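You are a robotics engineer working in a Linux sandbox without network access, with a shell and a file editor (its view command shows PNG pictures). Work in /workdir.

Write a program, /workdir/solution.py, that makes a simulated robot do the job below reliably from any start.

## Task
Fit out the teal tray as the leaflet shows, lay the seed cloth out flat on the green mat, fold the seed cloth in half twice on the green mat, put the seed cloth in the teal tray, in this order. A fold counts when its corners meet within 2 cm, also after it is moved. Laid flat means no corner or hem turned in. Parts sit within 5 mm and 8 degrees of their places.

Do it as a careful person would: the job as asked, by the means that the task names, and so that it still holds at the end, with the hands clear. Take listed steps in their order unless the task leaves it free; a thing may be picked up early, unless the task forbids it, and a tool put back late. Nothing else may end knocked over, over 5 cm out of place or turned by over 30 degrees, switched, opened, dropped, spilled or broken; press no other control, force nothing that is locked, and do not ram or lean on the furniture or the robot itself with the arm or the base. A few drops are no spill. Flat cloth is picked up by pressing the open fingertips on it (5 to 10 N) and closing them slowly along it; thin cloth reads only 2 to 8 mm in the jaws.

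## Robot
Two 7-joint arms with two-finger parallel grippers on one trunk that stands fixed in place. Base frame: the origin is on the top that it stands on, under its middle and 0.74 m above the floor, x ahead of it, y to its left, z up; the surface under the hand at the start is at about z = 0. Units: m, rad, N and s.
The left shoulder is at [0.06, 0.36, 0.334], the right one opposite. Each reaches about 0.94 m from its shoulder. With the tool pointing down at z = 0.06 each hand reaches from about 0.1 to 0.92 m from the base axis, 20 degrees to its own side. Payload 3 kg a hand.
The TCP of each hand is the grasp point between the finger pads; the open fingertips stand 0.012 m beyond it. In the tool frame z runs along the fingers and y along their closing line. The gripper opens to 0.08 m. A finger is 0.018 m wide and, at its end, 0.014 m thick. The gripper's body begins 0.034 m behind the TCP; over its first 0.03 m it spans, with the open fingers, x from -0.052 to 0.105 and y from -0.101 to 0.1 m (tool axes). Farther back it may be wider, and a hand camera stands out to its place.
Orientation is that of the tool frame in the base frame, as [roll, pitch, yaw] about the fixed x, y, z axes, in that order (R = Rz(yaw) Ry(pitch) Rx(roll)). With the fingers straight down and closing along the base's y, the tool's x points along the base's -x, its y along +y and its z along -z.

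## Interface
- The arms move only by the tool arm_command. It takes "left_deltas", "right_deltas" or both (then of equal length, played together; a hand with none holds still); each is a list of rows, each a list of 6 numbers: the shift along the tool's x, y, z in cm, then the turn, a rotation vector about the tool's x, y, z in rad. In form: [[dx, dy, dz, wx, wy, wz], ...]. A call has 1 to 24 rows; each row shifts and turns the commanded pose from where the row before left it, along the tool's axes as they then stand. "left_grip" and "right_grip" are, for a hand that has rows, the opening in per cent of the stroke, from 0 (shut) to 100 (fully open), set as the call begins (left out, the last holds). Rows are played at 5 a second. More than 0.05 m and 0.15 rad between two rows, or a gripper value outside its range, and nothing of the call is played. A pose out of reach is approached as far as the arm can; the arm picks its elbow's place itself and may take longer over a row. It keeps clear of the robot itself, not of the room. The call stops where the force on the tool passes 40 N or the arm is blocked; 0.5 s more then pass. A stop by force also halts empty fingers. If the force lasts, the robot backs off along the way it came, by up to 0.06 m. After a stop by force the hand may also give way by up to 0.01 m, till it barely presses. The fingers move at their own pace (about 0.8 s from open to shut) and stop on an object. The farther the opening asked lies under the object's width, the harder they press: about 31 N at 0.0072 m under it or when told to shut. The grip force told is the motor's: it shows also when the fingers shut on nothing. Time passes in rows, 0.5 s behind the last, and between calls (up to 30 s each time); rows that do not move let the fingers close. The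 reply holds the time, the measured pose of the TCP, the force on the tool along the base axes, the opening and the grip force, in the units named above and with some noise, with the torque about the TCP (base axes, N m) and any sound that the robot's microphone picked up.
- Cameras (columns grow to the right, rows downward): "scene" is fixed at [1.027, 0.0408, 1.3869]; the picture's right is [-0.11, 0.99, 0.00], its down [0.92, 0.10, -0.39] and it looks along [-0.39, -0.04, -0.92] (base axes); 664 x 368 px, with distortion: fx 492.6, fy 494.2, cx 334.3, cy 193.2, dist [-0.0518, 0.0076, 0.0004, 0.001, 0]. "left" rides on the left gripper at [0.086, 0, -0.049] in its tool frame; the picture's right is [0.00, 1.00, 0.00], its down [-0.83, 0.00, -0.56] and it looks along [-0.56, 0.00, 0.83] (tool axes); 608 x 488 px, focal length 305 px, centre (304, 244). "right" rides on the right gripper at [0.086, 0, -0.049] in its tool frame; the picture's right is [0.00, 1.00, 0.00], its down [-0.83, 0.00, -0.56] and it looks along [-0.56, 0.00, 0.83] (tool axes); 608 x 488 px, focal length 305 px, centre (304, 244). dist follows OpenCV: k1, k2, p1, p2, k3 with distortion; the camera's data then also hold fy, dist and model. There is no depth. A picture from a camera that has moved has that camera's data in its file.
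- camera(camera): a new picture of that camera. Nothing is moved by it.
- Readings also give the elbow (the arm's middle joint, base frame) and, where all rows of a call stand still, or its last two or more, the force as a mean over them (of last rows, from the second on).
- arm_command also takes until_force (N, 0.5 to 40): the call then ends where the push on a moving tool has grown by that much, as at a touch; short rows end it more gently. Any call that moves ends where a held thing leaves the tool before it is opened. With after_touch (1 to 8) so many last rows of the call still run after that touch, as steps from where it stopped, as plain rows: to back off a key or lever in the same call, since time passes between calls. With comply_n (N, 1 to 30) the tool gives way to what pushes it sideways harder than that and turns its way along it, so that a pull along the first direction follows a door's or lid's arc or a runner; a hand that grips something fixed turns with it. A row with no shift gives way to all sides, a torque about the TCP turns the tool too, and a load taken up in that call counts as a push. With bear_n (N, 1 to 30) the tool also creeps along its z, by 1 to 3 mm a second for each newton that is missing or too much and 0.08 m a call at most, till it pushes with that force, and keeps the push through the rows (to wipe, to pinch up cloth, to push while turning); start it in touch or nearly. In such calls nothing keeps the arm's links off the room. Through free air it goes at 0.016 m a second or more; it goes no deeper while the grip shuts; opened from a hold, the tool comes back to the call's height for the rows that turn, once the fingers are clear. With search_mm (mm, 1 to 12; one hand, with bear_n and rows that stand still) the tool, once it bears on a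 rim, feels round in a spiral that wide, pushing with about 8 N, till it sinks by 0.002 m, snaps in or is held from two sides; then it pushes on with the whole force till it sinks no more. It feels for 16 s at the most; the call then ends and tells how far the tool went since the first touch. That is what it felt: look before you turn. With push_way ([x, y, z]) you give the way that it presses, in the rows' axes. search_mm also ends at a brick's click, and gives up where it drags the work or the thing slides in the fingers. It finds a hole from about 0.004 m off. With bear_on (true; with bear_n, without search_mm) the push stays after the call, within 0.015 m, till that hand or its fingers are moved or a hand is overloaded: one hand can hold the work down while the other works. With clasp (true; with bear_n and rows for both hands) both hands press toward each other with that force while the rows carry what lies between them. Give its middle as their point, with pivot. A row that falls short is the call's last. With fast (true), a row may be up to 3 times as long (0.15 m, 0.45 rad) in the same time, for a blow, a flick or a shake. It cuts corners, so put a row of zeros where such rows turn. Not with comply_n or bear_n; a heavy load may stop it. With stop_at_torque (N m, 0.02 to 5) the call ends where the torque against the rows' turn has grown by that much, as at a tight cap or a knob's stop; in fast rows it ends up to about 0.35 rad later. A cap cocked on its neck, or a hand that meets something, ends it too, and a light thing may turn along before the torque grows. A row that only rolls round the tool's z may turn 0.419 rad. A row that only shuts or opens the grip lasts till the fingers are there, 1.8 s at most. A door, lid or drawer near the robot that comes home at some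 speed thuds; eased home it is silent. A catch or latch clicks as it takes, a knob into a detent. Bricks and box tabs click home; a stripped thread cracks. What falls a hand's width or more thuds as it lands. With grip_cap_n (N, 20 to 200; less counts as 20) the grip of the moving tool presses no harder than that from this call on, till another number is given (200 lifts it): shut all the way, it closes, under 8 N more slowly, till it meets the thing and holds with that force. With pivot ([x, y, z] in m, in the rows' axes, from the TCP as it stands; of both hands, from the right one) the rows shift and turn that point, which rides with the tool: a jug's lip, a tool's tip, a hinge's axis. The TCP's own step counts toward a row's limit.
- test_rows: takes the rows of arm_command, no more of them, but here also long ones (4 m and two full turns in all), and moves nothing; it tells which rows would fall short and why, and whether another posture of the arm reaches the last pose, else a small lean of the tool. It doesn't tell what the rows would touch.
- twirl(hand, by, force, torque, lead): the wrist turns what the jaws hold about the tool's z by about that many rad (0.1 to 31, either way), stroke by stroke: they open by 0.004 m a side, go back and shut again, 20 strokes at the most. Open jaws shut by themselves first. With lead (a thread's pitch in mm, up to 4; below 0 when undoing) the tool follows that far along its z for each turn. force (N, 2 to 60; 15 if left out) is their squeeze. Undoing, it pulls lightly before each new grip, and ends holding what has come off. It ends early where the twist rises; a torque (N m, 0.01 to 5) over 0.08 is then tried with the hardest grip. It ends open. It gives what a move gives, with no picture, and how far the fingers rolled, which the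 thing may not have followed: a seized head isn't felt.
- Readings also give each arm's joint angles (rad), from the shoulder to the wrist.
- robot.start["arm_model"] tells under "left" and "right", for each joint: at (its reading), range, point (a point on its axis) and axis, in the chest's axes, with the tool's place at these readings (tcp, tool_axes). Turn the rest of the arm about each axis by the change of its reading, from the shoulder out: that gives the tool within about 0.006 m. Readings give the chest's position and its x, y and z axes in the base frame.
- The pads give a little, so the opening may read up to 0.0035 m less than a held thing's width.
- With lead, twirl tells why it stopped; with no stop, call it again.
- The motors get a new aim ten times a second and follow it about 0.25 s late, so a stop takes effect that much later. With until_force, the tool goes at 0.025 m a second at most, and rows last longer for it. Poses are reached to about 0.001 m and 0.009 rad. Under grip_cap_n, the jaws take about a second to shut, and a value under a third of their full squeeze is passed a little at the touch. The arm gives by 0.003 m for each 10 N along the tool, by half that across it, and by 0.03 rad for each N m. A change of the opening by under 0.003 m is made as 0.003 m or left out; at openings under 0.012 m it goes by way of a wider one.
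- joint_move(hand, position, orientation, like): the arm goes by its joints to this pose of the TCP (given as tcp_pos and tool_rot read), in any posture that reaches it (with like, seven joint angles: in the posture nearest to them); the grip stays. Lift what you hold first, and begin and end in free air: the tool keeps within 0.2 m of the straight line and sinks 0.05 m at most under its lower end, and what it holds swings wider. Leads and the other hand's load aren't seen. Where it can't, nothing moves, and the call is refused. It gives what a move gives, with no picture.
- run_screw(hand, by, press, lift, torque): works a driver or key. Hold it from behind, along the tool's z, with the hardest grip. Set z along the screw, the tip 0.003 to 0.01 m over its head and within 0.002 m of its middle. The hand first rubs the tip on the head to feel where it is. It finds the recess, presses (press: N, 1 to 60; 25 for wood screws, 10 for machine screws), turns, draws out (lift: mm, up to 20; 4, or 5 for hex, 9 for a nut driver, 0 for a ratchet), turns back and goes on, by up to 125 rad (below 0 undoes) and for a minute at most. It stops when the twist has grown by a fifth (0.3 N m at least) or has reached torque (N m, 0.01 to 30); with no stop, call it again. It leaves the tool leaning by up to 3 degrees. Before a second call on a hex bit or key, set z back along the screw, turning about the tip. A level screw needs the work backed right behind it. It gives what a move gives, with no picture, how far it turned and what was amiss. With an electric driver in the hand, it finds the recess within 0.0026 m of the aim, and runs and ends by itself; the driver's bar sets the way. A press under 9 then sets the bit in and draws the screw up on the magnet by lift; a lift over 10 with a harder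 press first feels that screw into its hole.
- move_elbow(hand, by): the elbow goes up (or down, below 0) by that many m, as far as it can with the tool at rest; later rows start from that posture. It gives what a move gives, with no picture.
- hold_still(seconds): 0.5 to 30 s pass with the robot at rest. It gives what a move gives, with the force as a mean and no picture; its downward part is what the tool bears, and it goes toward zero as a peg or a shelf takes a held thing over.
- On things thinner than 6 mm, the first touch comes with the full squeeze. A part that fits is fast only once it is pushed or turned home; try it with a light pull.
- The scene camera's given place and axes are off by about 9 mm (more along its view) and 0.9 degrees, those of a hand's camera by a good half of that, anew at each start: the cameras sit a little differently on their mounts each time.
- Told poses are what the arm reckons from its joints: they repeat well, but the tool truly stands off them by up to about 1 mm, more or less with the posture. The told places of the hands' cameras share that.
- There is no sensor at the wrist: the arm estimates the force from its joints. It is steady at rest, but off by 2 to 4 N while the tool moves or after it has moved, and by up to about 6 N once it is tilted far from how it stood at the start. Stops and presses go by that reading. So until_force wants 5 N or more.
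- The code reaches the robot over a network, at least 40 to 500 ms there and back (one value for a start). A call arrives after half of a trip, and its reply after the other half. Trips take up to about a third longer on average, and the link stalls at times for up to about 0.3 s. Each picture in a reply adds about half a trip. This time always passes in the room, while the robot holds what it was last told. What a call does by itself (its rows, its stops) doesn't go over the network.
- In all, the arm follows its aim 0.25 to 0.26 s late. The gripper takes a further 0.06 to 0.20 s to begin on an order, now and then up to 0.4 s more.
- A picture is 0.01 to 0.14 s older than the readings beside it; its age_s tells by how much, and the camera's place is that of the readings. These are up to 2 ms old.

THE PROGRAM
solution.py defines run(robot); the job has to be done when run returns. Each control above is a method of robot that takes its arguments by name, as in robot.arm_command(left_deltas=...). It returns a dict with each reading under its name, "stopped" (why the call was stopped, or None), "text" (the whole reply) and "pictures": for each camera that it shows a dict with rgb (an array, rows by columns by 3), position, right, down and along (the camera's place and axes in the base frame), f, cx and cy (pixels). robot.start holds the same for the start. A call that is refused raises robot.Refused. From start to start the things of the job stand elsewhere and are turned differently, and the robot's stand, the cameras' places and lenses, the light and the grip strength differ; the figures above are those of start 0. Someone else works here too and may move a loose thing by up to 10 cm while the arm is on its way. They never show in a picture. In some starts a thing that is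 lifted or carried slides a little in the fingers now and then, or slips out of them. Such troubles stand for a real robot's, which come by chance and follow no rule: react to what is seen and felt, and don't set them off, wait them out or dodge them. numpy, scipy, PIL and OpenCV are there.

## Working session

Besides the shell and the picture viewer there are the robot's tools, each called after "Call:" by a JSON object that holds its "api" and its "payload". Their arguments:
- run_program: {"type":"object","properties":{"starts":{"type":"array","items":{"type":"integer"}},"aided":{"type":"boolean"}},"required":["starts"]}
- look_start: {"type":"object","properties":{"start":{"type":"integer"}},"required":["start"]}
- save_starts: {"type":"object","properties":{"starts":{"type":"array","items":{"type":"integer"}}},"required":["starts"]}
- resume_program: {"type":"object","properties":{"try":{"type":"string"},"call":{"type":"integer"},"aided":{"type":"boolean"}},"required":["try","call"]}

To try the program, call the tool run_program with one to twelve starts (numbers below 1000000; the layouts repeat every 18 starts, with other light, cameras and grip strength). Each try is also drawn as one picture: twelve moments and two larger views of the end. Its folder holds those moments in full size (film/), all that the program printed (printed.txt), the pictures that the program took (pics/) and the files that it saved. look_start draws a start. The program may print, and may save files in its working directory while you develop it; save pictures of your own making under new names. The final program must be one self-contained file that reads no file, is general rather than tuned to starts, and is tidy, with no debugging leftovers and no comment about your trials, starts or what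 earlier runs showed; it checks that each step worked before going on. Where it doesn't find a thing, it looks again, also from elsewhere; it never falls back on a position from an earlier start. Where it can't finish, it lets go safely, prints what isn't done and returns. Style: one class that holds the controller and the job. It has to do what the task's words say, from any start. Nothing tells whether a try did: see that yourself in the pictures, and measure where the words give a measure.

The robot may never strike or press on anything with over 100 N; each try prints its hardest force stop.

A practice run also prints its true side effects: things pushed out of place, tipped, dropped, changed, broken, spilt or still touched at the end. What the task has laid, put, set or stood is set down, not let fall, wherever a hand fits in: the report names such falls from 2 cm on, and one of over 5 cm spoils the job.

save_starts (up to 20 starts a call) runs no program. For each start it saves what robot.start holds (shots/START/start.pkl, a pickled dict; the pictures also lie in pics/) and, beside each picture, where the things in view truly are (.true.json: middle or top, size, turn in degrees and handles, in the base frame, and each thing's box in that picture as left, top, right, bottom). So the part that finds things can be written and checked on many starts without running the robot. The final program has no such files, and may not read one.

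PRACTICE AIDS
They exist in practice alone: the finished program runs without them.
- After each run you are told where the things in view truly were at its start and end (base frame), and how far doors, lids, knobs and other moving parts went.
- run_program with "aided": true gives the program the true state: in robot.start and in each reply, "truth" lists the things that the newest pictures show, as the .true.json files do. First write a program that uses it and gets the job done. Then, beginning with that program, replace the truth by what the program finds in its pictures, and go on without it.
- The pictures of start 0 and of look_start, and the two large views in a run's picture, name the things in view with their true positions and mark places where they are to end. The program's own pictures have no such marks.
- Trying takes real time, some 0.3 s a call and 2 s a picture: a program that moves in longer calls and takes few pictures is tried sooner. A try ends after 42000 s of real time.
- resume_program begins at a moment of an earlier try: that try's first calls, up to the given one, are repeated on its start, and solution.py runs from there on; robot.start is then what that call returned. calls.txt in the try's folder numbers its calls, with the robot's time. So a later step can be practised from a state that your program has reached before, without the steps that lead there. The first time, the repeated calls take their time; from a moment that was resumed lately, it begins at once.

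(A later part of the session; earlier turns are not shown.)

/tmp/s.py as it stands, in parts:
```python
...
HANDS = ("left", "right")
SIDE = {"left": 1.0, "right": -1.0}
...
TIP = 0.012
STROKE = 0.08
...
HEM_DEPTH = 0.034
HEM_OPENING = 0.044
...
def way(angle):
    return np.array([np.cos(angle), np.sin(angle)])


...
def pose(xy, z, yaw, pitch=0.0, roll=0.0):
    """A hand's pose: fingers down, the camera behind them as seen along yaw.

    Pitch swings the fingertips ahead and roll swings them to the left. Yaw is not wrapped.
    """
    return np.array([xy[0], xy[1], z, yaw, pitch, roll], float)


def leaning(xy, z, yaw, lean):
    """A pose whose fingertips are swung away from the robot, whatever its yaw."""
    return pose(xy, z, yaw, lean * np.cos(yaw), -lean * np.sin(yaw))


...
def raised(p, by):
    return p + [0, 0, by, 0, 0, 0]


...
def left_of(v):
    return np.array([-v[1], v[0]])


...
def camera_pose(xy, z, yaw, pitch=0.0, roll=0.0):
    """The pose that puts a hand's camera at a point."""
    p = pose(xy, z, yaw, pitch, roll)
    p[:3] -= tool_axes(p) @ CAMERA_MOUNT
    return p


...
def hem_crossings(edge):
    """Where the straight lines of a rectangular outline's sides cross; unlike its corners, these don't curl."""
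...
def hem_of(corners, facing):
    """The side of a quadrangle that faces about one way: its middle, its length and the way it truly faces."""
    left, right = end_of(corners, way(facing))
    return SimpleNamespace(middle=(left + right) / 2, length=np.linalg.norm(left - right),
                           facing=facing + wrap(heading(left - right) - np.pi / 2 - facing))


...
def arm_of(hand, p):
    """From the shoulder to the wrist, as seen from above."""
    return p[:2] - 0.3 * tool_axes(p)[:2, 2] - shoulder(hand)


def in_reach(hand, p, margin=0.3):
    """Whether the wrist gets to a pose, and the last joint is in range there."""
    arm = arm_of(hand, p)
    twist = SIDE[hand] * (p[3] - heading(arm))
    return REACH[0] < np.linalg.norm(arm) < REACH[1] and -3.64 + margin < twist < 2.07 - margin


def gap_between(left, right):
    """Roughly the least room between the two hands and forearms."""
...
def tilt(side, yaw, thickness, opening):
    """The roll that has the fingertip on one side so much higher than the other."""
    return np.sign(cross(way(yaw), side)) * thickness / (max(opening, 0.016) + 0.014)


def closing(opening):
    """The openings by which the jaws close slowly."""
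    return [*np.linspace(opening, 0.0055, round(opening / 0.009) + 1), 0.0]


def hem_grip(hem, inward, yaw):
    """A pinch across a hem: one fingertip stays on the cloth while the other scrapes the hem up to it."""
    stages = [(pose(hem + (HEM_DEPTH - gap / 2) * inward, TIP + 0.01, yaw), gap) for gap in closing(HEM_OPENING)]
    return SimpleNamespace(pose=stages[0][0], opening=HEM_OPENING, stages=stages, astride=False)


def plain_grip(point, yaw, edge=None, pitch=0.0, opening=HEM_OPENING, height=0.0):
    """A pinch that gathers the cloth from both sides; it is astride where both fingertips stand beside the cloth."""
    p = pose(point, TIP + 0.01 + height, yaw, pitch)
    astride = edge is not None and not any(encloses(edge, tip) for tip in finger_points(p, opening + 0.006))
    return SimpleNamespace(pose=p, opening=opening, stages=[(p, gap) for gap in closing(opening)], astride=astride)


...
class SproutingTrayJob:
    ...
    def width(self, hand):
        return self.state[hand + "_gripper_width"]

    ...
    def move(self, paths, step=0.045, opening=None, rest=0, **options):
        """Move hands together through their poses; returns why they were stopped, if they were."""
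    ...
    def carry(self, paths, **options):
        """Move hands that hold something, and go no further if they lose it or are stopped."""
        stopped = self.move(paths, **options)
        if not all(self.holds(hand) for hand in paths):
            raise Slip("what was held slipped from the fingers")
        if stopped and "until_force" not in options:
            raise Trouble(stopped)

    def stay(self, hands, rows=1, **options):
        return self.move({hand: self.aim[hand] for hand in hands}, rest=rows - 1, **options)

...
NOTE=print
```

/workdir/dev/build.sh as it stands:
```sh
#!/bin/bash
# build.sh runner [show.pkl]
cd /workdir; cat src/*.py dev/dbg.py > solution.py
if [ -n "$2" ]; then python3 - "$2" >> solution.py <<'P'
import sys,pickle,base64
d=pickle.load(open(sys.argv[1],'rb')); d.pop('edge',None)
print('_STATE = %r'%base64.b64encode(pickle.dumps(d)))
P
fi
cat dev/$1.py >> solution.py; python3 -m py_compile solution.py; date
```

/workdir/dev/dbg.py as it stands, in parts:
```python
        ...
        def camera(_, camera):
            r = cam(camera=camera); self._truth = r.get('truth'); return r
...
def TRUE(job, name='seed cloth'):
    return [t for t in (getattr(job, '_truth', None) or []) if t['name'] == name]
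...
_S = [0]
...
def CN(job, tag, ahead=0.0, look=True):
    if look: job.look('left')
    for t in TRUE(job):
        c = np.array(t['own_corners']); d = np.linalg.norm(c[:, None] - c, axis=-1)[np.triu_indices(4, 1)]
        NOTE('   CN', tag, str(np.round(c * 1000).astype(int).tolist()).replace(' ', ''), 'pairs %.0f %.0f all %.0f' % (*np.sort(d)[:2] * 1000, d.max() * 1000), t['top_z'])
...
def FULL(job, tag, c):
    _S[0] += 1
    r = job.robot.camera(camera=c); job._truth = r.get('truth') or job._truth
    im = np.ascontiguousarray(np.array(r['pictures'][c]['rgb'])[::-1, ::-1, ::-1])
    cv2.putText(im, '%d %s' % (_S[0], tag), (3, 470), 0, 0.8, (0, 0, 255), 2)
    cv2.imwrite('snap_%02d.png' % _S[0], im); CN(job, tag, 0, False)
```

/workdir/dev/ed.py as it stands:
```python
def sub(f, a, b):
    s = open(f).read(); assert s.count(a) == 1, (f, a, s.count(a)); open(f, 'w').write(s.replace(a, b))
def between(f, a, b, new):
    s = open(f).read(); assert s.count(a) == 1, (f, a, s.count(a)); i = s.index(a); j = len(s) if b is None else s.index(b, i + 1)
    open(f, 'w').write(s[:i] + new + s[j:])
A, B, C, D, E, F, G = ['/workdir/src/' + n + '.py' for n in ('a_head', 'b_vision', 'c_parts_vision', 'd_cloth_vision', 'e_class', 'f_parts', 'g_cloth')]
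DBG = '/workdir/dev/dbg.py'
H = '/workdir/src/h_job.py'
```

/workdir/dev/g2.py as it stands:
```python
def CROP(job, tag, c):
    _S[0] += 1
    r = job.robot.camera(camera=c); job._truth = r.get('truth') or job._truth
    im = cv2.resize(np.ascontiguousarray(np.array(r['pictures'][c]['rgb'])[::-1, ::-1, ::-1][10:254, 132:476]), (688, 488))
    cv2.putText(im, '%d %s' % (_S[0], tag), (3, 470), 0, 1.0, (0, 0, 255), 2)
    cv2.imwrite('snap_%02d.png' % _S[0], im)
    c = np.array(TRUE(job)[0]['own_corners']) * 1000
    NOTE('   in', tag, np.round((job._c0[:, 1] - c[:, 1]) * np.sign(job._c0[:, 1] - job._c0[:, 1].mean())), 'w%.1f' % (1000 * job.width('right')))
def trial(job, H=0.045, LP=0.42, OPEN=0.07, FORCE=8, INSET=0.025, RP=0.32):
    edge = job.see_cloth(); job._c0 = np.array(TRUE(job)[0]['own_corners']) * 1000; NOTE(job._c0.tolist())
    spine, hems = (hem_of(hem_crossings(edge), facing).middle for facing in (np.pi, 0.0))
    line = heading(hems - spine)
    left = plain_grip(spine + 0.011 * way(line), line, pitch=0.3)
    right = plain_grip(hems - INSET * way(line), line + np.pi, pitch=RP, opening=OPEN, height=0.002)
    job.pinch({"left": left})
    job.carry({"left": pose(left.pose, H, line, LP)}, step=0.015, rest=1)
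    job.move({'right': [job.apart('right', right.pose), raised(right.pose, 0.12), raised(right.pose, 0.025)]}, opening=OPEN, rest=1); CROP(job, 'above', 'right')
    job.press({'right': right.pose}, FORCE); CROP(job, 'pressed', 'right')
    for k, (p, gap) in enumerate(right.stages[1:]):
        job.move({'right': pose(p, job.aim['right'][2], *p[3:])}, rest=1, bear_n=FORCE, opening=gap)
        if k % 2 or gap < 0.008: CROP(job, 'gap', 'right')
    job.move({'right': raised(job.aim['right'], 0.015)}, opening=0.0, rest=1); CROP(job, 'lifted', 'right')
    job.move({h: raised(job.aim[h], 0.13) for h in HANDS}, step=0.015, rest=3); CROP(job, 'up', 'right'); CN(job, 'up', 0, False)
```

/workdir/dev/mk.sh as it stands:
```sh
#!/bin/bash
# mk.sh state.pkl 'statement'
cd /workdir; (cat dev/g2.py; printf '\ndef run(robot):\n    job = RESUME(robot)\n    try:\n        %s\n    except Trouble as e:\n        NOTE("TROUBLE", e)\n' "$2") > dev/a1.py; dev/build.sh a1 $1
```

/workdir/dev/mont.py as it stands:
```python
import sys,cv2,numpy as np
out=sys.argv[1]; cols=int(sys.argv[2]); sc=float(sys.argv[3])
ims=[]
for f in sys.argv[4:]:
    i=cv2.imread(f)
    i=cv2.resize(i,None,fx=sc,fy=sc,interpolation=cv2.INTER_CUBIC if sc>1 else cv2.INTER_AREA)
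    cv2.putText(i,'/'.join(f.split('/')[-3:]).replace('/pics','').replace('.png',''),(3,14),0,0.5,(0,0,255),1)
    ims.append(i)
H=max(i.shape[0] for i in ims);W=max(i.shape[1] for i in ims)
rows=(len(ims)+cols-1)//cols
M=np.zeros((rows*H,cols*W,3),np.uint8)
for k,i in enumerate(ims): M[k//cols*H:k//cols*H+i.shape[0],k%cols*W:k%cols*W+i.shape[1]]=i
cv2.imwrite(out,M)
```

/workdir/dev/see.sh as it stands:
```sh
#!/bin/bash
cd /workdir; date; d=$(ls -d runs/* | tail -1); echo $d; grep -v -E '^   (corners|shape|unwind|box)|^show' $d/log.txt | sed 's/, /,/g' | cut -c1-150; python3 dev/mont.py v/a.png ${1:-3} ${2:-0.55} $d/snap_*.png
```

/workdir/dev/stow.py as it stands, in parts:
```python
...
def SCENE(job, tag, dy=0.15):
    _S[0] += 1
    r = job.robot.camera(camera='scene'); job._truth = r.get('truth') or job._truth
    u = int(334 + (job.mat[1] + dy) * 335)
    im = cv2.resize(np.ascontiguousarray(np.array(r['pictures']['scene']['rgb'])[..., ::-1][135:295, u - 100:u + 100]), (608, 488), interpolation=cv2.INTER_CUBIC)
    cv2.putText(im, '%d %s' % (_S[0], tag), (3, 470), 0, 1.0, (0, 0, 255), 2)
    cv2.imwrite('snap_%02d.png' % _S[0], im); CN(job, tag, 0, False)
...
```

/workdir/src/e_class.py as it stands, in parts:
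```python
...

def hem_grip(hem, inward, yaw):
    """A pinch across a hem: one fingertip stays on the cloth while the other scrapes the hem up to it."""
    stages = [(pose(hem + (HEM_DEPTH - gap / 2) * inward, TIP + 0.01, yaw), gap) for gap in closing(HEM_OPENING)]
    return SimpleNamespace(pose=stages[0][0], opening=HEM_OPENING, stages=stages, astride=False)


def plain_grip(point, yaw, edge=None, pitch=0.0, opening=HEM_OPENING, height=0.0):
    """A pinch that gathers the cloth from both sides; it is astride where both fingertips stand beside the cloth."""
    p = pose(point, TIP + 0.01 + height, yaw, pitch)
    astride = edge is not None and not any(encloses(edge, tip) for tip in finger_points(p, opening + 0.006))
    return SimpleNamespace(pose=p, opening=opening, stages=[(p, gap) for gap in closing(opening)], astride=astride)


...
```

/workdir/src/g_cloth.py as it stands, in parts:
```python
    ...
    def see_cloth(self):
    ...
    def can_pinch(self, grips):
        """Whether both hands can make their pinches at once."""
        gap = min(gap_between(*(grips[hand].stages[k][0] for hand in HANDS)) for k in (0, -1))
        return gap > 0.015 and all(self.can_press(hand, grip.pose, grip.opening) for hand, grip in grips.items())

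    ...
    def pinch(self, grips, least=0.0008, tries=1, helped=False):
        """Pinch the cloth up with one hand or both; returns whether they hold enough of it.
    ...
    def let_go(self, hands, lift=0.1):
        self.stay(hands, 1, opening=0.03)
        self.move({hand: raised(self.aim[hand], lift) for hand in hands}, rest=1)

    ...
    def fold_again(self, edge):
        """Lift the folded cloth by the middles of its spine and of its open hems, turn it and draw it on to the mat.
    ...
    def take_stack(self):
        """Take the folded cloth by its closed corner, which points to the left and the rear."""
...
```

Call:
{"api": "resume_program", "payload": {"try": "077_start14", "call": 159, "aided": true}}

```text
start 14: the program ran to its end; ended at 325 s after 40 calls; force stops 0; side effects: seed cloth is still touched; picture: runs/078_start14/film.png
truly, at the start (base frame, m): teal tray middle [0.507, 0.321, 0.016], turned 87.0 degrees; bamboo lath middle [0.511, -0.497, 0.011], turned 165.0 degrees; bamboo lath middle [0.546, -0.349, 0.022], turned 88.0 degrees; bamboo lath middle [0.548, -0.295, 0.022], turned 88.0 degrees; bamboo lath middle [0.549, -0.241, 0.022], turned 88.0 degrees; seed cloth middle [0.446, 0.018, 0.025], its own corners [[0.547, 0.01, 0.008], [0.459, 0.01, 0.001], [0.386, 0.028, 0.001], [0.476, -0.001, 0.039]], 16% lying open; green mat top [0.51, 0.005, 0.0], turned 90.0 degrees; teal tray top [0.514, 0.321, 0.016], turned 87.0 degrees; parts board middle [0.517, -0.321, 0.014], turned 88.0 degrees; leaflet middle [0.194, -0.019, 0.133], turned 93.0 degrees
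truly, at the end (base frame, m): teal tray middle [0.507, 0.321, 0.016], turned 87.0 degrees; bamboo lath middle [0.511, -0.497, 0.011], turned 165.0 degrees; bamboo lath middle [0.546, -0.349, 0.022], turned 88.0 degrees; bamboo lath middle [0.548, -0.295, 0.022], turned 88.0 degrees; bamboo lath middle [0.549, -0.241, 0.022], turned 88.0 degrees; white seed label middle [0.379, -0.286, 0.049], turned 88.0 degrees; seed cloth middle [0.537, 0.007, 0.093], its own corners [[0.608, -0.005, 0.022], [0.606, 0.012, 0.018], [0.599, 0.011, 0.007], [0.603, 0.015, 0.022]], 7% lying open; green mat top [0.51, 0.005, 0.0], turned 90.0 degrees; teal tray top [0.514, 0.321, 0.016], turned 87.0 degrees; leaflet middle [0.194, -0.019, 0.133], turned 93.0 degrees; parts board middle [0.517, -0.321, 0.014], turned 88.0 degrees
```

```bash
cd /workdir; dev/see.sh 3 0.5
```

```text
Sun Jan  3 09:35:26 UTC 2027
runs/078_start14
[[613.0,-153.0,2.0],[615.0,-148.0,1.0],[613.0,168.0,1.0],[614.0,164.0,2.0]]
 285.4 pressed   l [469   6  16] F[ 0 -1  5] w43.6 g0 | r [ 460 -375  300] F[2 1 0] w79.9 g0 |  rt496
 294.5 pinch     l [468   5  16] F[0 0 8] w5.4 g4 | r [ 460 -375  300] F[2 1 0] w79.9 g0 |  rt518
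 295.6 lifted    l [469   7  27] F[ 0  1 -1] w5.2 g4 | r [ 460 -375  300] F[2 1 0] w79.9 g0 |  rt521
   in above [8. 7. 9. 9.] w70.0
 304.8 pressed   l [469   5  46] F[ 0 -1  0] w5.2 g4 | r [587   5  17] F[3 0 3] w70.0 g0 |  rt544
   in pressed [9. 7. 9. 9.] w70.0
   in gap [18. 17. 17. 17.] w53.5
   in gap [26. 24. 26. 27.] w35.8
   in gap [32. 29. 33. 36.] w22.1
   in gap [32. 29. 27. 31.] w10.4
   in gap [31. 29. 27. 31.] w10.3
   in lifted [33. 30. 27. 34.] w4.0
   in up [147. 163. 155. 146.] w4.0
   CN up [[608,-6,21],[606,15,18],[599,13,7],[603,18,22]] pairs 6 13 all 25 0.179
```

View /workdir/v/a.png

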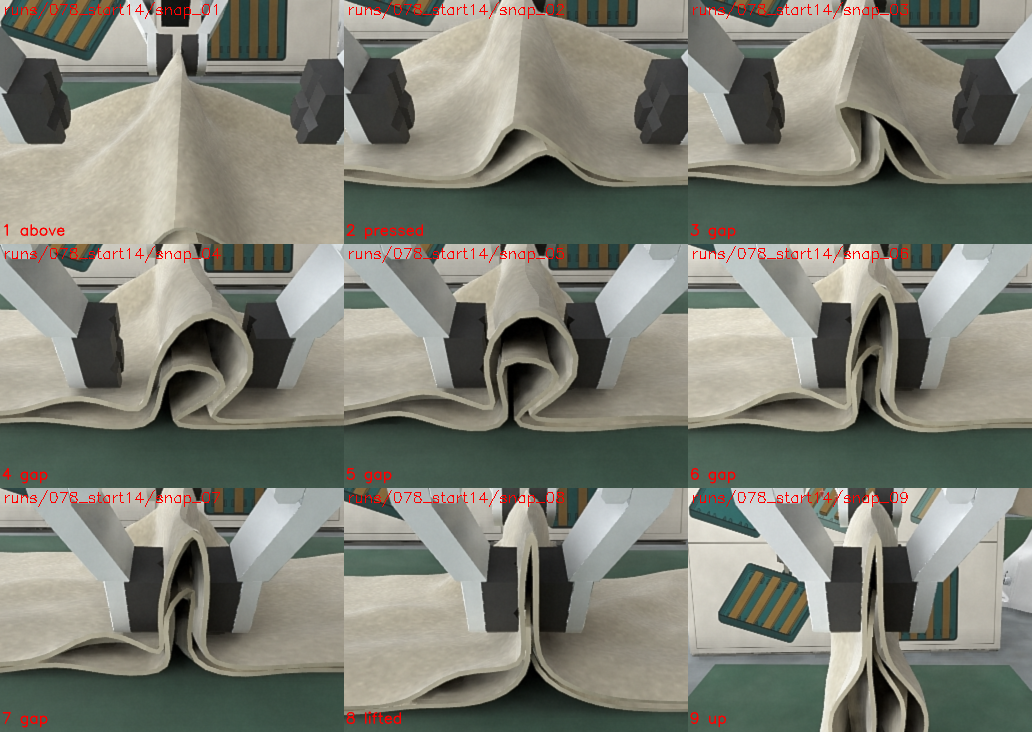

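```bash
cd /workdir; python3 - <<'E'
import sys; sys.path.insert(0,'dev')
from ed import *
f='dev/g2.py'
sub(f,'RP=0.32):','RP=0.32, FREE=-1, UPBY=0.005):')
sub(f,'''        job.move({'right': pose(p, job.aim['right'][2], *p[3:])}, rest=1, bear_n=FORCE, opening=gap)
        if k % 2 or gap < 0.008: CROP(job, 'gap', 'right')
''','''        if gap > FREE:
            job.move({'right': pose(p, job.aim['right'][2], *p[3:])}, rest=1, bear_n=FORCE, opening=gap); z = job.aim['right'][2]
        else:
            if job.aim['right'][2] < z + 0.001: job.move({'right': pose(p, z + UPBY, *p[3:])}, rest=1); CROP(job, 'free', 'right')
            job.stay(['right'], 1, opening=gap)
        if k % 2 or gap < 0.001 or OPEN < 0.055: CROP(job, 'gap', 'right')
''')
E
dev/mk.sh runs/077_start14/show_10.pkl 'trial(job, FREE=0.05)'
```

```text
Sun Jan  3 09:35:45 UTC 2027
```

Call:
{"api": "resume_program", "payload": {"try": "077_start14", "call": 159, "aided": true}}

```text
start 14: the program ran to its end; ended at 324 s after 44 calls; force stops 0; side effects: seed cloth is still touched; picture: runs/079_start14/film.png
truly, at the start (base frame, m): teal tray middle [0.507, 0.321, 0.016], turned 87.0 degrees; bamboo lath middle [0.511, -0.497, 0.011], turned 165.0 degrees; bamboo lath middle [0.546, -0.349, 0.022], turned 88.0 degrees; bamboo lath middle [0.548, -0.295, 0.022], turned 88.0 degrees; bamboo lath middle [0.549, -0.241, 0.022], turned 88.0 degrees; seed cloth middle [0.446, 0.018, 0.025], its own corners [[0.547, 0.01, 0.008], [0.459, 0.01, 0.001], [0.386, 0.028, 0.001], [0.476, -0.001, 0.039]], 16% lying open; green mat top [0.51, 0.005, 0.0], turned 90.0 degrees; teal tray top [0.514, 0.321, 0.016], turned 87.0 degrees; parts board middle [0.517, -0.321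, 0.014], turned 88.0 degrees; leaflet middle [0.194, -0.019, 0.133], turned 93.0 degrees
truly, at the end (base frame, m): teal tray middle [0.507, 0.321, 0.016], turned 87.0 degrees; bamboo lath middle [0.511, -0.497, 0.011], turned 165.0 degrees; bamboo lath middle [0.546, -0.349, 0.022], turned 88.0 degrees; bamboo lath middle [0.548, -0.295, 0.022], turned 88.0 degrees; bamboo lath middle [0.549, -0.241, 0.022], turned 88.0 degrees; white seed label middle [0.379, -0.286, 0.049], turned 88.0 degrees; seed cloth middle [0.535, 0.003, 0.094], its own corners [[0.603, 0.001, 0.023], [0.593, 0.01, 0.013], [0.593, 0.011, 0.005], [0.6, 0.02, 0.024]], 8% lying open; green mat top [0.51, 0.005, 0.0], turned 90.0 degrees; teal tray top [0.514, 0.321, 0.016], turned 87.0 degrees; leaflet middle [0.194, -0.019, 0.133], turned 93.0 degrees; parts board middle [0.517, -0.321, 0.014], turned 88.0 degrees
```

```bash
cd /workdir; dev/see.sh 3 0.5 | grep -v ' l \['
```

```text
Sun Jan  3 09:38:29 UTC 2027
runs/079_start14
[[613.0,-153.0,2.0],[615.0,-148.0,1.0],[613.0,168.0,1.0],[614.0,164.0,2.0]]
   in above [9. 8. 8. 9.] w70.0
   in pressed [10.  8.  8.  9.] w70.0
   in gap [19. 17. 16. 17.] w52.0
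   in free [18. 17. 18. 18.] w52.0
   in free [19. 17. 21. 21.] w44.1
   in gap [19. 17. 21. 21.] w38.2
   in gap [19. 17. 21. 21.] w21.1
   in gap [31. 19. 21. 30.] w5.9
   in gap [31. 20. 22. 31.] w4.0
   in lifted [36. 29. 23. 34.] w3.8
   in up [155. 159. 155. 143.] w3.8
   CN up [[603,2,23],[593,11,13],[593,13,5],[600,21,24]] pairs 8 16 all 23 0.181
```

View /workdir/v/a.png

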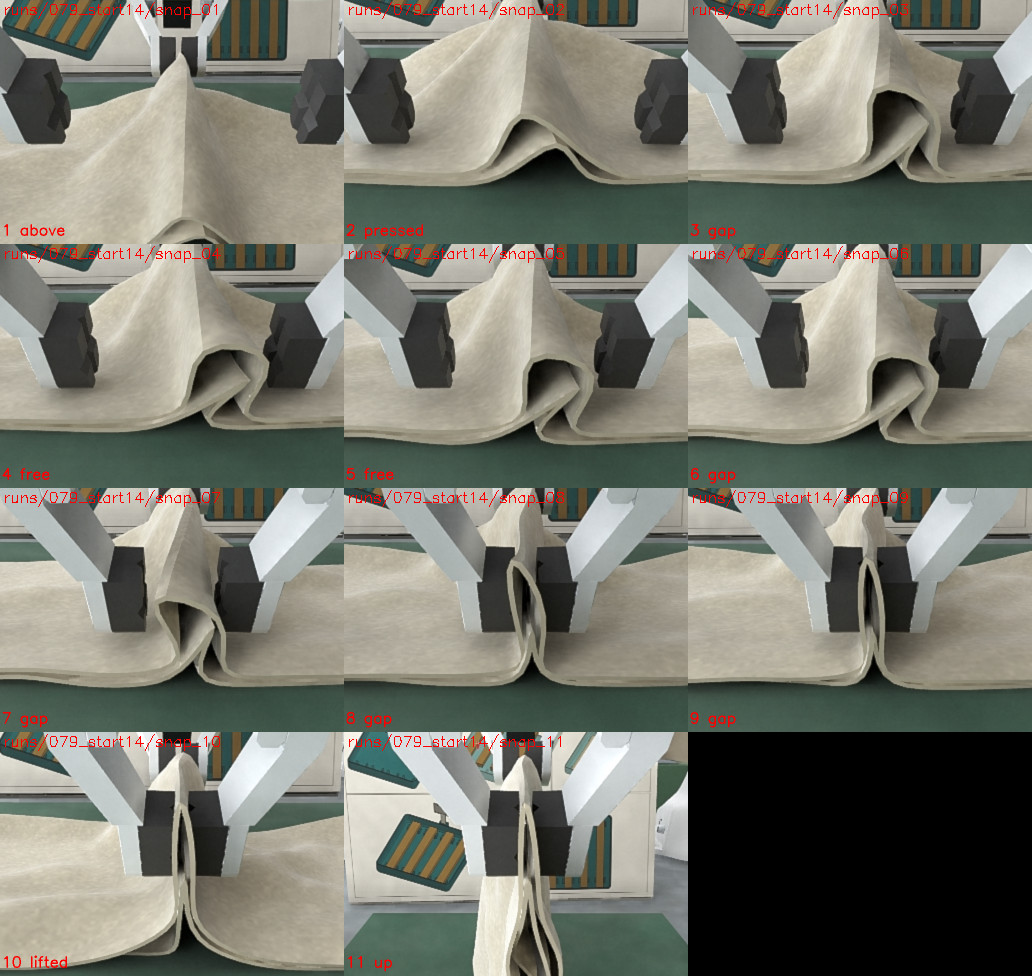

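```bash
cd /workdir; cp dev/g2.py dev/old/g2_gather.py; cat > dev/g2.py <<'E'

def CROP(job, tag, c):
    _S[0] += 1
    r = job.robot.camera(camera=c); job._truth = r.get('truth') or job._truth
    im = cv2.resize(np.ascontiguousarray(np.array(r['pictures'][c]['rgb'])[::-1, ::-1, ::-1][10:254, 152:456]), (608, 488))
    cv2.putText(im, '%d %s' % (_S[0], tag), (3, 470), 0, 1.0, (0, 0, 255), 2)
    cv2.imwrite('snap_%02d.png' % _S[0], im); CN(job, tag, 0, False)
def SIDEV(job, tag):
    _S[0] += 1
    r = job.robot.camera(camera='right'); job._truth = r.get('truth') or job._truth
    im = cv2.resize(np.ascontiguousarray(np.array(r['pictures']['right']['rgb'])[::-1, ::-1, ::-1][60:420, 80:528]), (608, 488))
    cv2.putText(im, '%d %s' % (_S[0], tag), (3, 470), 0, 1.0, (0, 0, 255), 2)
    cv2.imwrite('snap_%02d.png' % _S[0], im); CN(job, tag, 0, False)
def zlay(job, ASIDE=0.005, edge=None, snaps=True):
    shot = (lambda t: SIDEV(job, t)) if snaps else (lambda t: CN(job, t))
    edge = job.see_cloth() if edge is None else edge
    CN(job, 'HALF', 0, False)
    near = hem_of(hem_crossings(edge), np.pi / 2); m = job.mat[:2]
    grip = hem_grip(near.middle + ASIDE * way(near.facing - np.pi / 2), -way(near.facing), near.facing - np.pi / 2)
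    job.pinch({'left': grip})
    if snaps: CROP(job, 'grip %.1f' % (1000 * job.width('left')), 'left')
    job.move({'right': camera_pose(m + [0.05, -0.3], 0.22, np.pi / 2, 0.35)}, opening=STROKE)
    Y = -np.pi / 2
    job.carry({'left': [pose(m + [0.03, 0.09], 0.15, 0.0), pose(m + [0.03, 0.03], 0.33, 0.0), leaning(m + [0.25, 0], 0.33, Y, 0.35)]}, step=0.025, rest=3)
    job.carry({'left': [leaning(m + [0.25, 0], 0.22, Y, 0.35), leaning(m + [0.2, 0], 0.15, Y, 0.35), leaning(m + [0.1, 0], 0.12, Y, 0.0)]}, step=0.02); shot('edge')
    job.carry({'left': pose(m + [-0.09, 0], 0.11, Y)}, step=0.02, rest=1); shot('drawn')
    c = np.array(TRUE(job)[0]['own_corners']); far = c[np.argsort(c[:, 0])[2:]].mean(0)
    def over(back, z): return pose(far[:2] + [-back, 0.0785 - ASIDE], TIP + z, Y)
    flap = 0.157 - HEM_DEPTH
    job.carry({'left': [over(0.157 + (flap - 0.004) * np.cos(a), 0.85 * flap * np.sin(a) + 0.005) for a in np.radians((90, 112, 135))]}, step=0.02, rest=1); shot('over')
    job.carry({'left': [over(HEM_DEPTH + s, z) for s, z in ((0.017, 0.04), (0.0, 0.008))]}, step=0.012, rest=1); shot('laid')
    for o in (0.02, 0.044): job.move({'left': over(HEM_DEPTH - o / 2, 0.008)}, opening=o, rest=1)
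    job.move({'left': raised(job.aim['left'], 0.06)}, rest=1); shot('open'); FULL(job, 'FOLDED', 'left')
E
dev/mk.sh runs/077_start14/show_10.pkl 'zlay(job)'
```

```text
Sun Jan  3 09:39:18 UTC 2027
```

Call:
{"api": "resume_program", "payload": {"try": "077_start14", "call": 159, "aided": true}}

```text
start 14: the program ran to its end; ended at 322 s after 33 calls; force stops 0; side effects: none; picture: runs/080_start14/film.png
truly, at the start (base frame, m): teal tray middle [0.507, 0.321, 0.016], turned 87.0 degrees; bamboo lath middle [0.511, -0.497, 0.011], turned 165.0 degrees; bamboo lath middle [0.546, -0.349, 0.022], turned 88.0 degrees; bamboo lath middle [0.548, -0.295, 0.022], turned 88.0 degrees; bamboo lath middle [0.549, -0.241, 0.022], turned 88.0 degrees; seed cloth middle [0.446, 0.018, 0.025], its own corners [[0.547, 0.01, 0.008], [0.459, 0.01, 0.001], [0.386, 0.028, 0.001], [0.476, -0.001, 0.039]], 16% lying open; green mat top [0.51, 0.005, 0.0], turned 90.0 degrees; teal tray top [0.514, 0.321, 0.016], turned 87.0 degrees; parts board middle [0.517, -0.321, 0.014], turned 88.0 degrees; leaflet middle [0.194, -0.019, 0.133], turned 93.0 degrees
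truly, at the end (base frame, m): teal tray middle [0.507, 0.321, 0.016], turned 87.0 degrees; bamboo lath middle [0.511, -0.497, 0.011], turned 165.0 degrees; bamboo lath middle [0.546, -0.349, 0.022], turned 88.0 degrees; bamboo lath middle [0.548, -0.295, 0.022], turned 88.0 degrees; bamboo lath middle [0.549, -0.241, 0.022], turned 88.0 degrees; seed cloth middle [0.582, 0.006, 0.005], its own corners [[0.658, -0.073, 0.004], [0.658, -0.064, 0.012], [0.647, -0.024, 0.005], [0.647, -0.039, 0.005]], 26% lying open; green mat top [0.51, 0.005, 0.0], turned 90.0 degrees; teal tray top [0.514, 0.321, 0.016], turned 87.0 degrees; parts board middle [0.517, -0.321, 0.014], turned 88.0 degrees; leaflet middle [0.194, -0.019, 0.133], turned 93.0 degrees
```

```bash
cd /workdir; dev/see.sh 4 0.5 | grep -v ' l \['
```

```text
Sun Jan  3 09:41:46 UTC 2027
runs/080_start14
   CN HALF [[613,-153,2],[615,-148,1],[613,168,1],[614,164,2]] pairs 4 5 all 321 0.009
   CN grip 7.4 [[613,-152,2],[615,-148,1],[594,163,1],[596,159,4]] pairs 5 5 all 316 0.036
   CN edge [[747,-74,-116],[756,-58,-119],[647,-43,102],[645,-44,119]] pairs 17 19 all 263 0.128
   CN drawn [[658,-73,6],[657,-63,13],[459,-38,90],[456,-42,105]] pairs 12 16 all 227 0.115
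   CN over [[658,-73,6],[658,-63,13],[626,-18,64],[621,-22,67]] pairs 7 12 all 88 0.093
   CN laid [[658,-73,5],[658,-64,12],[642,-20,4],[645,-35,4]] pairs 11 15 all 55 0.026
   CN open [[658,-73,4],[658,-64,12],[647,-24,5],[647,-39,5]] pairs 12 15 all 50 0.024
   CN FOLDED [[658,-73,4],[658,-64,12],[647,-24,5],[647,-39,5]] pairs 12 15 all 50 0.024
```

View /workdir/v/a.png

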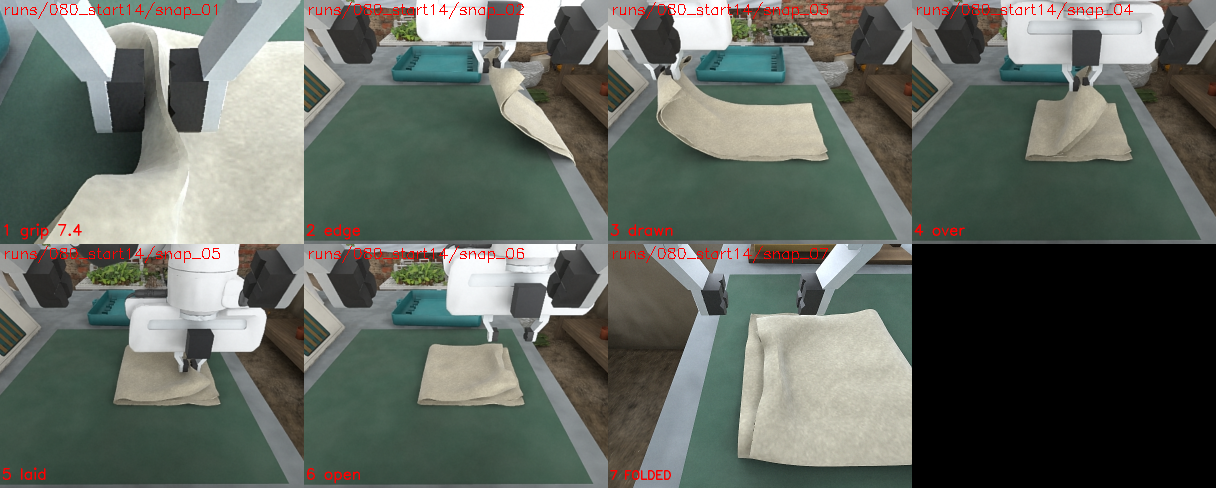

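```bash
cd /workdir; python3 - <<'EOF'
import sys; sys.path.insert(0,'dev')
from ed import *
between(E,'def hem_grip(','def plain_grip(','''def hem_grip(hem, inward, yaw, pitch=0.0, thickness=0.0):
    """A pinch across a hem: one fingertip stays on the cloth while the other scrapes the hem up to it."""
    stages = [(pose(hem + (HEM_DEPTH - gap / 2) * inward, TIP + 0.01, yaw, pitch, tilt(inward, yaw, thickness, gap)), gap)
              for gap in closing(HEM_OPENING)]
    return SimpleNamespace(pose=stages[0][0], opening=HEM_OPENING, stages=stages, astride=False)


''')
between('dev/g2.py','def zlay(',None,'''def SCENE(job, tag, dy=0.0):
    _S[0] += 1
    r = job.robot.camera(camera='scene'); job._truth = r.get('truth') or job._truth
    u = int(334 + (job.mat[1] + dy) * 335)
    im = cv2.resize(np.ascontiguousarray(np.array(r['pictures']['scene']['rgb'])[..., ::-1][135:295, u - 100:u + 100]), (608, 488), interpolation=cv2.INTER_CUBIC)
    cv2.putText(im, '%d %s' % (_S[0], tag), (3, 470), 0, 1.0, (0, 0, 255), 2)
    cv2.imwrite('snap_%02d.png' % _S[0], im); CN(job, tag, 0, False)
def zlay(job, edge=None, snaps=True):
    shot = (lambda t, c='right': FULL(job, t, c)) if snaps else (lambda t, c=0: CN(job, t))
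    edge = job.see_cloth() if edge is None else edge
    CN(job, 'HALF', 0, False)
    near = hem_of(hem_crossings(edge), np.pi / 2); m = job.mat[:2]
    span = near.length - 0.036; t = near.facing
    grips = {h: hem_grip(near.middle + SIDE[h] * span / 2 * left_of(way(t)), -way(t), t - SIDE[h] * np.pi / 2, P, 0.0016) for h, P in zip(HANDS, (0.33, 0.15))}
    NOTE('can', job.can_pinch(grips), gap_between(*(g.pose for g in grips.values())), span)
    job.pinch(grips)
    if snaps: CROP(job, 'grip %.1f' % (1000 * job.width('right')), 'right'); CROP(job, 'grip %.1f' % (1000 * job.width('left')), 'left')
    def both(point, z, yaw=0.0, lean=0.0, pitch=0.33):
        return {h: leaning(point + SIDE[h] * span / 2 * left_of(way(yaw)), z, yaw - SIDE[h] * np.pi / 2, lean) + [0, 0, 0, 0, pitch, 0] for h in HANDS}
    def through(*stops): return {h: [both(*s)[h] for s in stops] for h in HANDS}
    job.carry(through((near.middle - 0.09 * way(t), 0.15, t, 0, 0.25), (m + [0.02, -0.03], 0.31, t, 0, 0.33)), step=0.02)
    job.carry(through(*((m + [0.02 + 0.1 * k, -0.03 * (1 - k)], 0.31, (1 - k) * t, 0, 0.36) for k in np.linspace(0, 1, 9)[1:])), step=0.02, rest=2); shot('turned')
    job.carry(through((m + [0.25, 0], 0.31, 0, 0.3), (m + [0.25, 0], 0.22, 0, 0.3)), step=0.02, rest=2)
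    job.carry(through((m + [0.2, 0], 0.15, 0, 0.2), (m + [0.1, 0], 0.12), (m + [-0.11, 0], 0.11)), step=0.02, rest=1); shot('drawn'); shot('drawn', 'left')
    c = np.array(TRUE(job)[0]['own_corners']); far = c[np.argsort(c[:, 0])[2:]].mean(0)
    def over(back, z): return (far[:2] + [-back, near.length / 2], TIP + z)
    flap = 0.157 - HEM_DEPTH
    job.carry(through(*[over(0.157 + (flap - 0.004) * np.cos(a), 0.85 * flap * np.sin(a) + 0.005) for a in np.radians((90, 112, 135))]), step=0.02, rest=1); shot('over')
    job.carry(through(*[over(HEM_DEPTH + s, z) for s, z in ((0.017, 0.04), (-0.002, 0.01))]), step=0.012, rest=1); shot('laid')
    for o in (0.02, 0.044): job.move(through(over(HEM_DEPTH - o / 2, 0.01)), opening=o, rest=1)
    job.move({h: raised(job.aim[h], 0.06) for h in HANDS}, rest=1); shot('FOLDED')
''')
EOF
dev/mk.sh runs/077_start14/show_10.pkl 'zlay(job)'
```

```text
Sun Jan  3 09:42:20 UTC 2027
```

Call:
{"api": "resume_program", "payload": {"try": "077_start14", "call": 159, "aided": true}}

```text
start 14: the program ran to its end; ended at 327 s after 34 calls; force stops 0; side effects: none; picture: runs/081_start14/film.png
truly, at the start (base frame, m): teal tray middle [0.507, 0.321, 0.016], turned 87.0 degrees; bamboo lath middle [0.511, -0.497, 0.011], turned 165.0 degrees; bamboo lath middle [0.546, -0.349, 0.022], turned 88.0 degrees; bamboo lath middle [0.548, -0.295, 0.022], turned 88.0 degrees; bamboo lath middle [0.549, -0.241, 0.022], turned 88.0 degrees; seed cloth middle [0.446, 0.018, 0.025], its own corners [[0.547, 0.01, 0.008], [0.459, 0.01, 0.001], [0.386, 0.028, 0.001], [0.476, -0.001, 0.039]], 16% lying open; green mat top [0.51, 0.005, 0.0], turned 90.0 degrees; teal tray top [0.514, 0.321, 0.016], turned 87.0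 degrees; parts board middle [0.517, -0.321, 0.014], turned 88.0 degrees; leaflet middle [0.194, -0.019, 0.133], turned 93.0 degrees
truly, at the end (base frame, m): teal tray middle [0.507, 0.321, 0.016], turned 87.0 degrees; bamboo lath middle [0.511, -0.497, 0.011], turned 165.0 degrees; bamboo lath middle [0.546, -0.349, 0.022], turned 88.0 degrees; bamboo lath middle [0.548, -0.295, 0.022], turned 88.0 degrees; bamboo lath middle [0.549, -0.241, 0.022], turned 88.0 degrees; white seed label middle [0.379, -0.286, 0.049], turned 88.0 degrees; seed cloth middle [0.562, 0.002, 0.004], its own corners [[0.638, -0.075, 0.005], [0.637, -0.069, 0.013], [0.613, -0.066, 0.005], [0.63, -0.061, 0.02]], 26% lying open; green mat top [0.51, 0.005, 0.0], turned 90.0 degrees; parts board middle [0.517, -0.321, 0.014], turned 88.0 degrees; leaflet middle [0.194, -0.019, 0.133], turned 93.0 degrees
```

```bash
cd /workdir; dev/see.sh 4 0.5
```

```text
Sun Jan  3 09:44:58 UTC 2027
runs/081_start14
   CN HALF [[613,-153,2],[615,-148,1],[613,168,1],[614,164,2]] pairs 4 5 all 321 0.009
can True 0.03204135258436265 0.120759636
 288.0 pressed   l [478 152  16] F[0 1 5] w43.4 g0 | r [596 153  15] F[1 0 5] w44.1 g1 |  rt13
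 295.9 pinch     l [476 128  17] F[ 0  3 11] w5.9 g12 | r [597 132  16] F[0 3 9] w6.8 g13 |  rt33
 297.4 lifted    l [476 128  28] F[-1  0  0] w4.9 g33 | r [596 130  26] F[1 1 0] w6.8 g13 |  rt38
   CN grip 6.8 [[613,-150,2],[614,-146,1],[609,128,8],[609,133,29]] pairs 4 22 all 284 0.03
   CN grip 4.9 [[613,-150,2],[614,-146,1],[609,128,8],[609,133,29]] pairs 4 22 all 284 0.03
 300.0 SHORT left [ 0.469 -0.026  0.31   0.013  0.33   0.   ] off 218 [-0.87  1.28  1.48  2.41 -1.72  1.28  1.6 ] [0.3179,0.5409,0.4178]  || left hand
 300.0 SHORT right [ 0.59  -0.025  0.31   3.155  0.33   0.   ] off 208 [ 0.48  0.81  0.24  1.36 -0.05  1.18 -2.46] [0.3029,-0.211,0.493]  || left hand
   CN turned [[636,-74,16],[651,-67,19],[632,-65,288],[632,-63,313]] pairs 17 25 all 297 0.316
   CN drawn [[636,-74,6],[634,-68,13],[401,-65,88],[401,-62,113]] pairs 9 25 all 258 0.115
   CN drawn [[636,-74,6],[634,-68,13],[401,-65,88],[401,-62,113]] pairs 9 25 all 258 0.115
   CN over [[636,-74,6],[634,-68,13],[564,-62,68],[564,-59,93]] pairs 9 25 all 114 0.095
   CN laid [[638,-76,5],[636,-69,13],[604,-63,3],[604,-59,25]] pairs 11 22 all 43 0.027
   CN FOLDED [[638,-75,5],[637,-69,13],[613,-66,5],[630,-61,20]] pairs 10 13 all 27 0.021
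```

View /workdir/v/a.png

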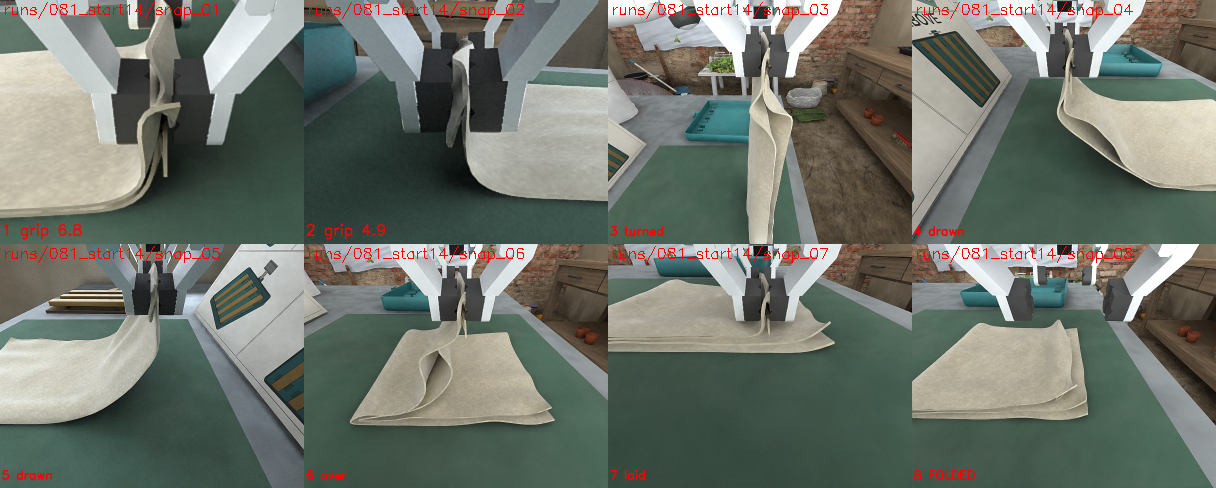

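```bash
cd /workdir; grep SHORT runs/081_start14/log.txt | head -1 | cut -c140-330; cat src/*.py > /tmp/s.py && cat > /tmp/t.py <<'E'
import sys; sys.path.insert(0,'/tmp')
from s import *
for yc in (-0.095,0.005,0.03):
  for yl,yr,pl,pr in ((0,3.93,0.33,0.3),(0,3.8,0.36,0.3),(0.3,3.93,0.33,0.2),(0.5,3.93,0.33,0.2),(0.785,3.93,0.33,0.2),(0.785,3.93,0.33,0.33)):
    L=pose((0.457+0.02,yc+0.157-0.028),0.015,yl,pl); R=pose((0.615-0.014,yc+0.157-0.014),0.013,yr,pr)
    print(yc,yl,yr,pl,pr,round(1000*gap_between(L,R)),[(bool(in_reach(h,p)),round(float(np.linalg.norm(arm_of(h,p))),3)) for h,p in zip(HANDS,(L,R))])
E
python3 /tmp/t.py
```

```text
 || left hand out of reach, approached as far as the arm can: row 6 (row 6: the arm would meet the other arm; short by 0.011 m and 0.0 rad) left joints allow a turn about the tool's z of: [5.
-0.095 0 3.93 0.33 0.3 8 [(True, 0.457), (True, 0.765)]
-0.095 0 3.8 0.36 0.3 20 [(True, 0.451), (True, 0.766)]
-0.095 0.3 3.93 0.33 0.2 -7 [(True, 0.481), (True, 0.737)]
-0.095 0.5 3.93 0.33 0.2 -22 [(True, 0.499), (True, 0.737)]
-0.095 0.785 3.93 0.33 0.2 -42 [(True, 0.526), (True, 0.737)]
-0.095 0.785 3.93 0.33 0.33 -57 [(True, 0.526), (True, 0.774)]
0.005 0 3.93 0.33 0.3 12 [(True, 0.392), (False, 0.831)]
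0.005 0 3.8 0.36 0.3 20 [(True, 0.385), (False, 0.83)]
0.005 0.3 3.93 0.33 0.2 7 [(True, 0.412), (False, 0.802)]
0.005 0.5 3.93 0.33 0.2 -10 [(True, 0.429), (False, 0.802)]
0.005 0.785 3.93 0.33 0.2 -36 [(True, 0.456), (False, 0.802)]
0.005 0.785 3.93 0.33 0.33 -40 [(True, 0.456), (False, 0.839)]
0.03 0 3.93 0.33 0.3 12 [(True, 0.378), (False, 0.848)]
0.03 0 3.8 0.36 0.3 20 [(True, 0.371), (False, 0.848)]
0.03 0.3 3.93 0.33 0.2 12 [(True, 0.397), (False, 0.819)]
0.03 0.5 3.93 0.33 0.2 -5 [(True, 0.414), (False, 0.819)]
0.03 0.785 3.93 0.33 0.2 -31 [(True, 0.44), (False, 0.819)]
0.03 0.785 3.93 0.33 0.33 -34 [(True, 0.44), (False, 0.857)]
```

```bash
cd /workdir; cat >> dev/g2.py <<'E'
def hang(job):
    job.fold_again(job.see_cloth()); job.take_stack(); CN(job, 'taken'); m = job.mat[:2]
    y = job.aim['left'][3]; p0 = job.aim['left'][:2].copy()
    job.move({'right': camera_pose(m + [0.05, -0.3], 0.22, np.pi / 2, 0.35)}, opening=STROKE)
    job.carry({'left': pose(p0 + 0.05 * way(y), 0.13, y, -0.5)}, step=0.015, rest=2); SIDEV(job, 'z13')
    job.carry({'left': pose(p0 + 0.12 * way(y), 0.19, y, -0.9)}, step=0.015, rest=2); SIDEV(job, 'z19')
    job.carry({'left': pose(p0 + 0.15 * way(y), 0.24, y, -1.0)}, step=0.015, rest=4); SIDEV(job, 'z24')
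    job.carry({'left': pose(p0 + 0.12 * way(y), 0.19, y, -0.6)}, step=0.015, rest=2); SIDEV(job, 'z19')
    job.carry({'left': pose(p0 + 0.04 * way(y), 0.11, y, -0.3)}, step=0.015, rest=2); SIDEV(job, 'z11')
    job.carry({'left': pose(p0 - 0.03 * way(y), 0.02, y, 0.0)}, step=0.015, rest=2); SIDEV(job, 'down')
    job.let_go(['left']); SIDEV(job, 'free')
E
dev/mk.sh runs/077_start14/show_10.pkl 'hang(job)'
```

```text
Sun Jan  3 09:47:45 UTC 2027
```

Call:
{"api": "resume_program", "payload": {"try": "077_start14", "call": 159, "aided": true}}

```text
start 14: the program ran to its end; ended at 390 s after 76 calls; force stops 0; side effects: none; picture: runs/082_start14/film.png
truly, at the start (base frame, m): teal tray middle [0.507, 0.321, 0.016], turned 87.0 degrees; bamboo lath middle [0.511, -0.497, 0.011], turned 165.0 degrees; bamboo lath middle [0.546, -0.349, 0.022], turned 88.0 degrees; bamboo lath middle [0.548, -0.295, 0.022], turned 88.0 degrees; bamboo lath middle [0.549, -0.241, 0.022], turned 88.0 degrees; seed cloth middle [0.446, 0.018, 0.025], its own corners [[0.547, 0.01, 0.008], [0.459, 0.01, 0.001], [0.386, 0.028, 0.001], [0.476, -0.001, 0.039]], 16% lying open; green mat top [0.51, 0.005, 0.0], turned 90.0 degrees; teal tray top [0.514, 0.321, 0.016], turned 87.0 degrees; parts board middle [0.517, -0.321, 0.014], turned 88.0 degrees; leaflet middle [0.194, -0.019, 0.133], turned 93.0 degrees
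truly, at the end (base frame, m): teal tray middle [0.507, 0.321, 0.016], turned 87.0 degrees; bamboo lath middle [0.511, -0.497, 0.011], turned 165.0 degrees; bamboo lath middle [0.546, -0.349, 0.022], turned 88.0 degrees; bamboo lath middle [0.548, -0.295, 0.022], turned 88.0 degrees; bamboo lath middle [0.549, -0.241, 0.022], turned 88.0 degrees; seed cloth middle [0.523, 0.024, 0.01], its own corners [[0.598, -0.043, 0.002], [0.601, -0.04, 0.01], [0.627, -0.01, 0.001], [0.62, -0.017, 0.005]], 24% lying open; green mat top [0.51, 0.005, 0.0], turned 90.0 degrees; teal tray top [0.514, 0.321, 0.016], turned 87.0 degrees; parts board middle [0.517, -0.321, 0.014], turned 88.0 degrees; leaflet middle [0.194, -0.019, 0.133], turned 93.0 degrees
```

```bash
cd /workdir; dev/see.sh 4 0.5 | grep -v ' l \['
```

```text
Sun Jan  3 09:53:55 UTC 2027
runs/082_start14
   CN pinched [[610,-120,2],[611,-118,1],[607,142,1],[609,133,2]] pairs 2 9 all 262 0.048
   CN turned [[622,-66,32],[634,-70,28],[626,-52,9],[634,-68,31]] pairs 4 12 all 28 0.189
   CN laid [[616,-80,2],[619,-78,7],[642,-58,1],[626,-72,7]] pairs 6 9 all 34 0.04
   CN taken [[615,-73,2],[616,-70,10],[640,-50,1],[623,-59,6]] pairs 9 14 all 34 0.042
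   CN z13 [[601,-52,2],[603,-49,9],[622,-24,1],[608,-37,5]] pairs 8 14 all 35 0.135
 378.3 SHORT left [ 0.566 -0.018  0.19  -0.715 -0.9    0.   ] off 13 [ 0.58  1.19  0.21  0.58 -0.21  2.23 -0.01] [0.3199,0.1671,0.376]  || left hand o
   CN z19 [[602,-51,1],[607,-50,3],[627,-24,1],[615,-39,1]] pairs 5 14 all 37 0.188
 379.4 SHORT left [ 0.589 -0.037  0.24  -0.715 -1.     0.   ] off 71 [ 0.58  1.19  0.21  0.58 -0.21  2.22 -0.01] [0.3197,0.1671,0.3769]  || left hand 
   CN z24 [[602,-51,1],[607,-50,3],[627,-24,1],[615,-39,1]] pairs 5 14 all 37 0.188
   CN z19 [[603,-53,1],[607,-56,1],[633,-30,1],[619,-38,2]] pairs 5 16 all 38 0.194
   CN z11 [[600,-54,1],[604,-53,9],[633,-28,1],[627,-36,3]] pairs 9 10 all 42 0.118
   CN down [[598,-43,2],[601,-40,10],[627,-10,1],[620,-17,4]] pairs 9 10 all 44 0.038
   CN free [[598,-43,2],[601,-40,10],[627,-10,1],[620,-17,5]] pairs 9 11 all 44 0.032
```

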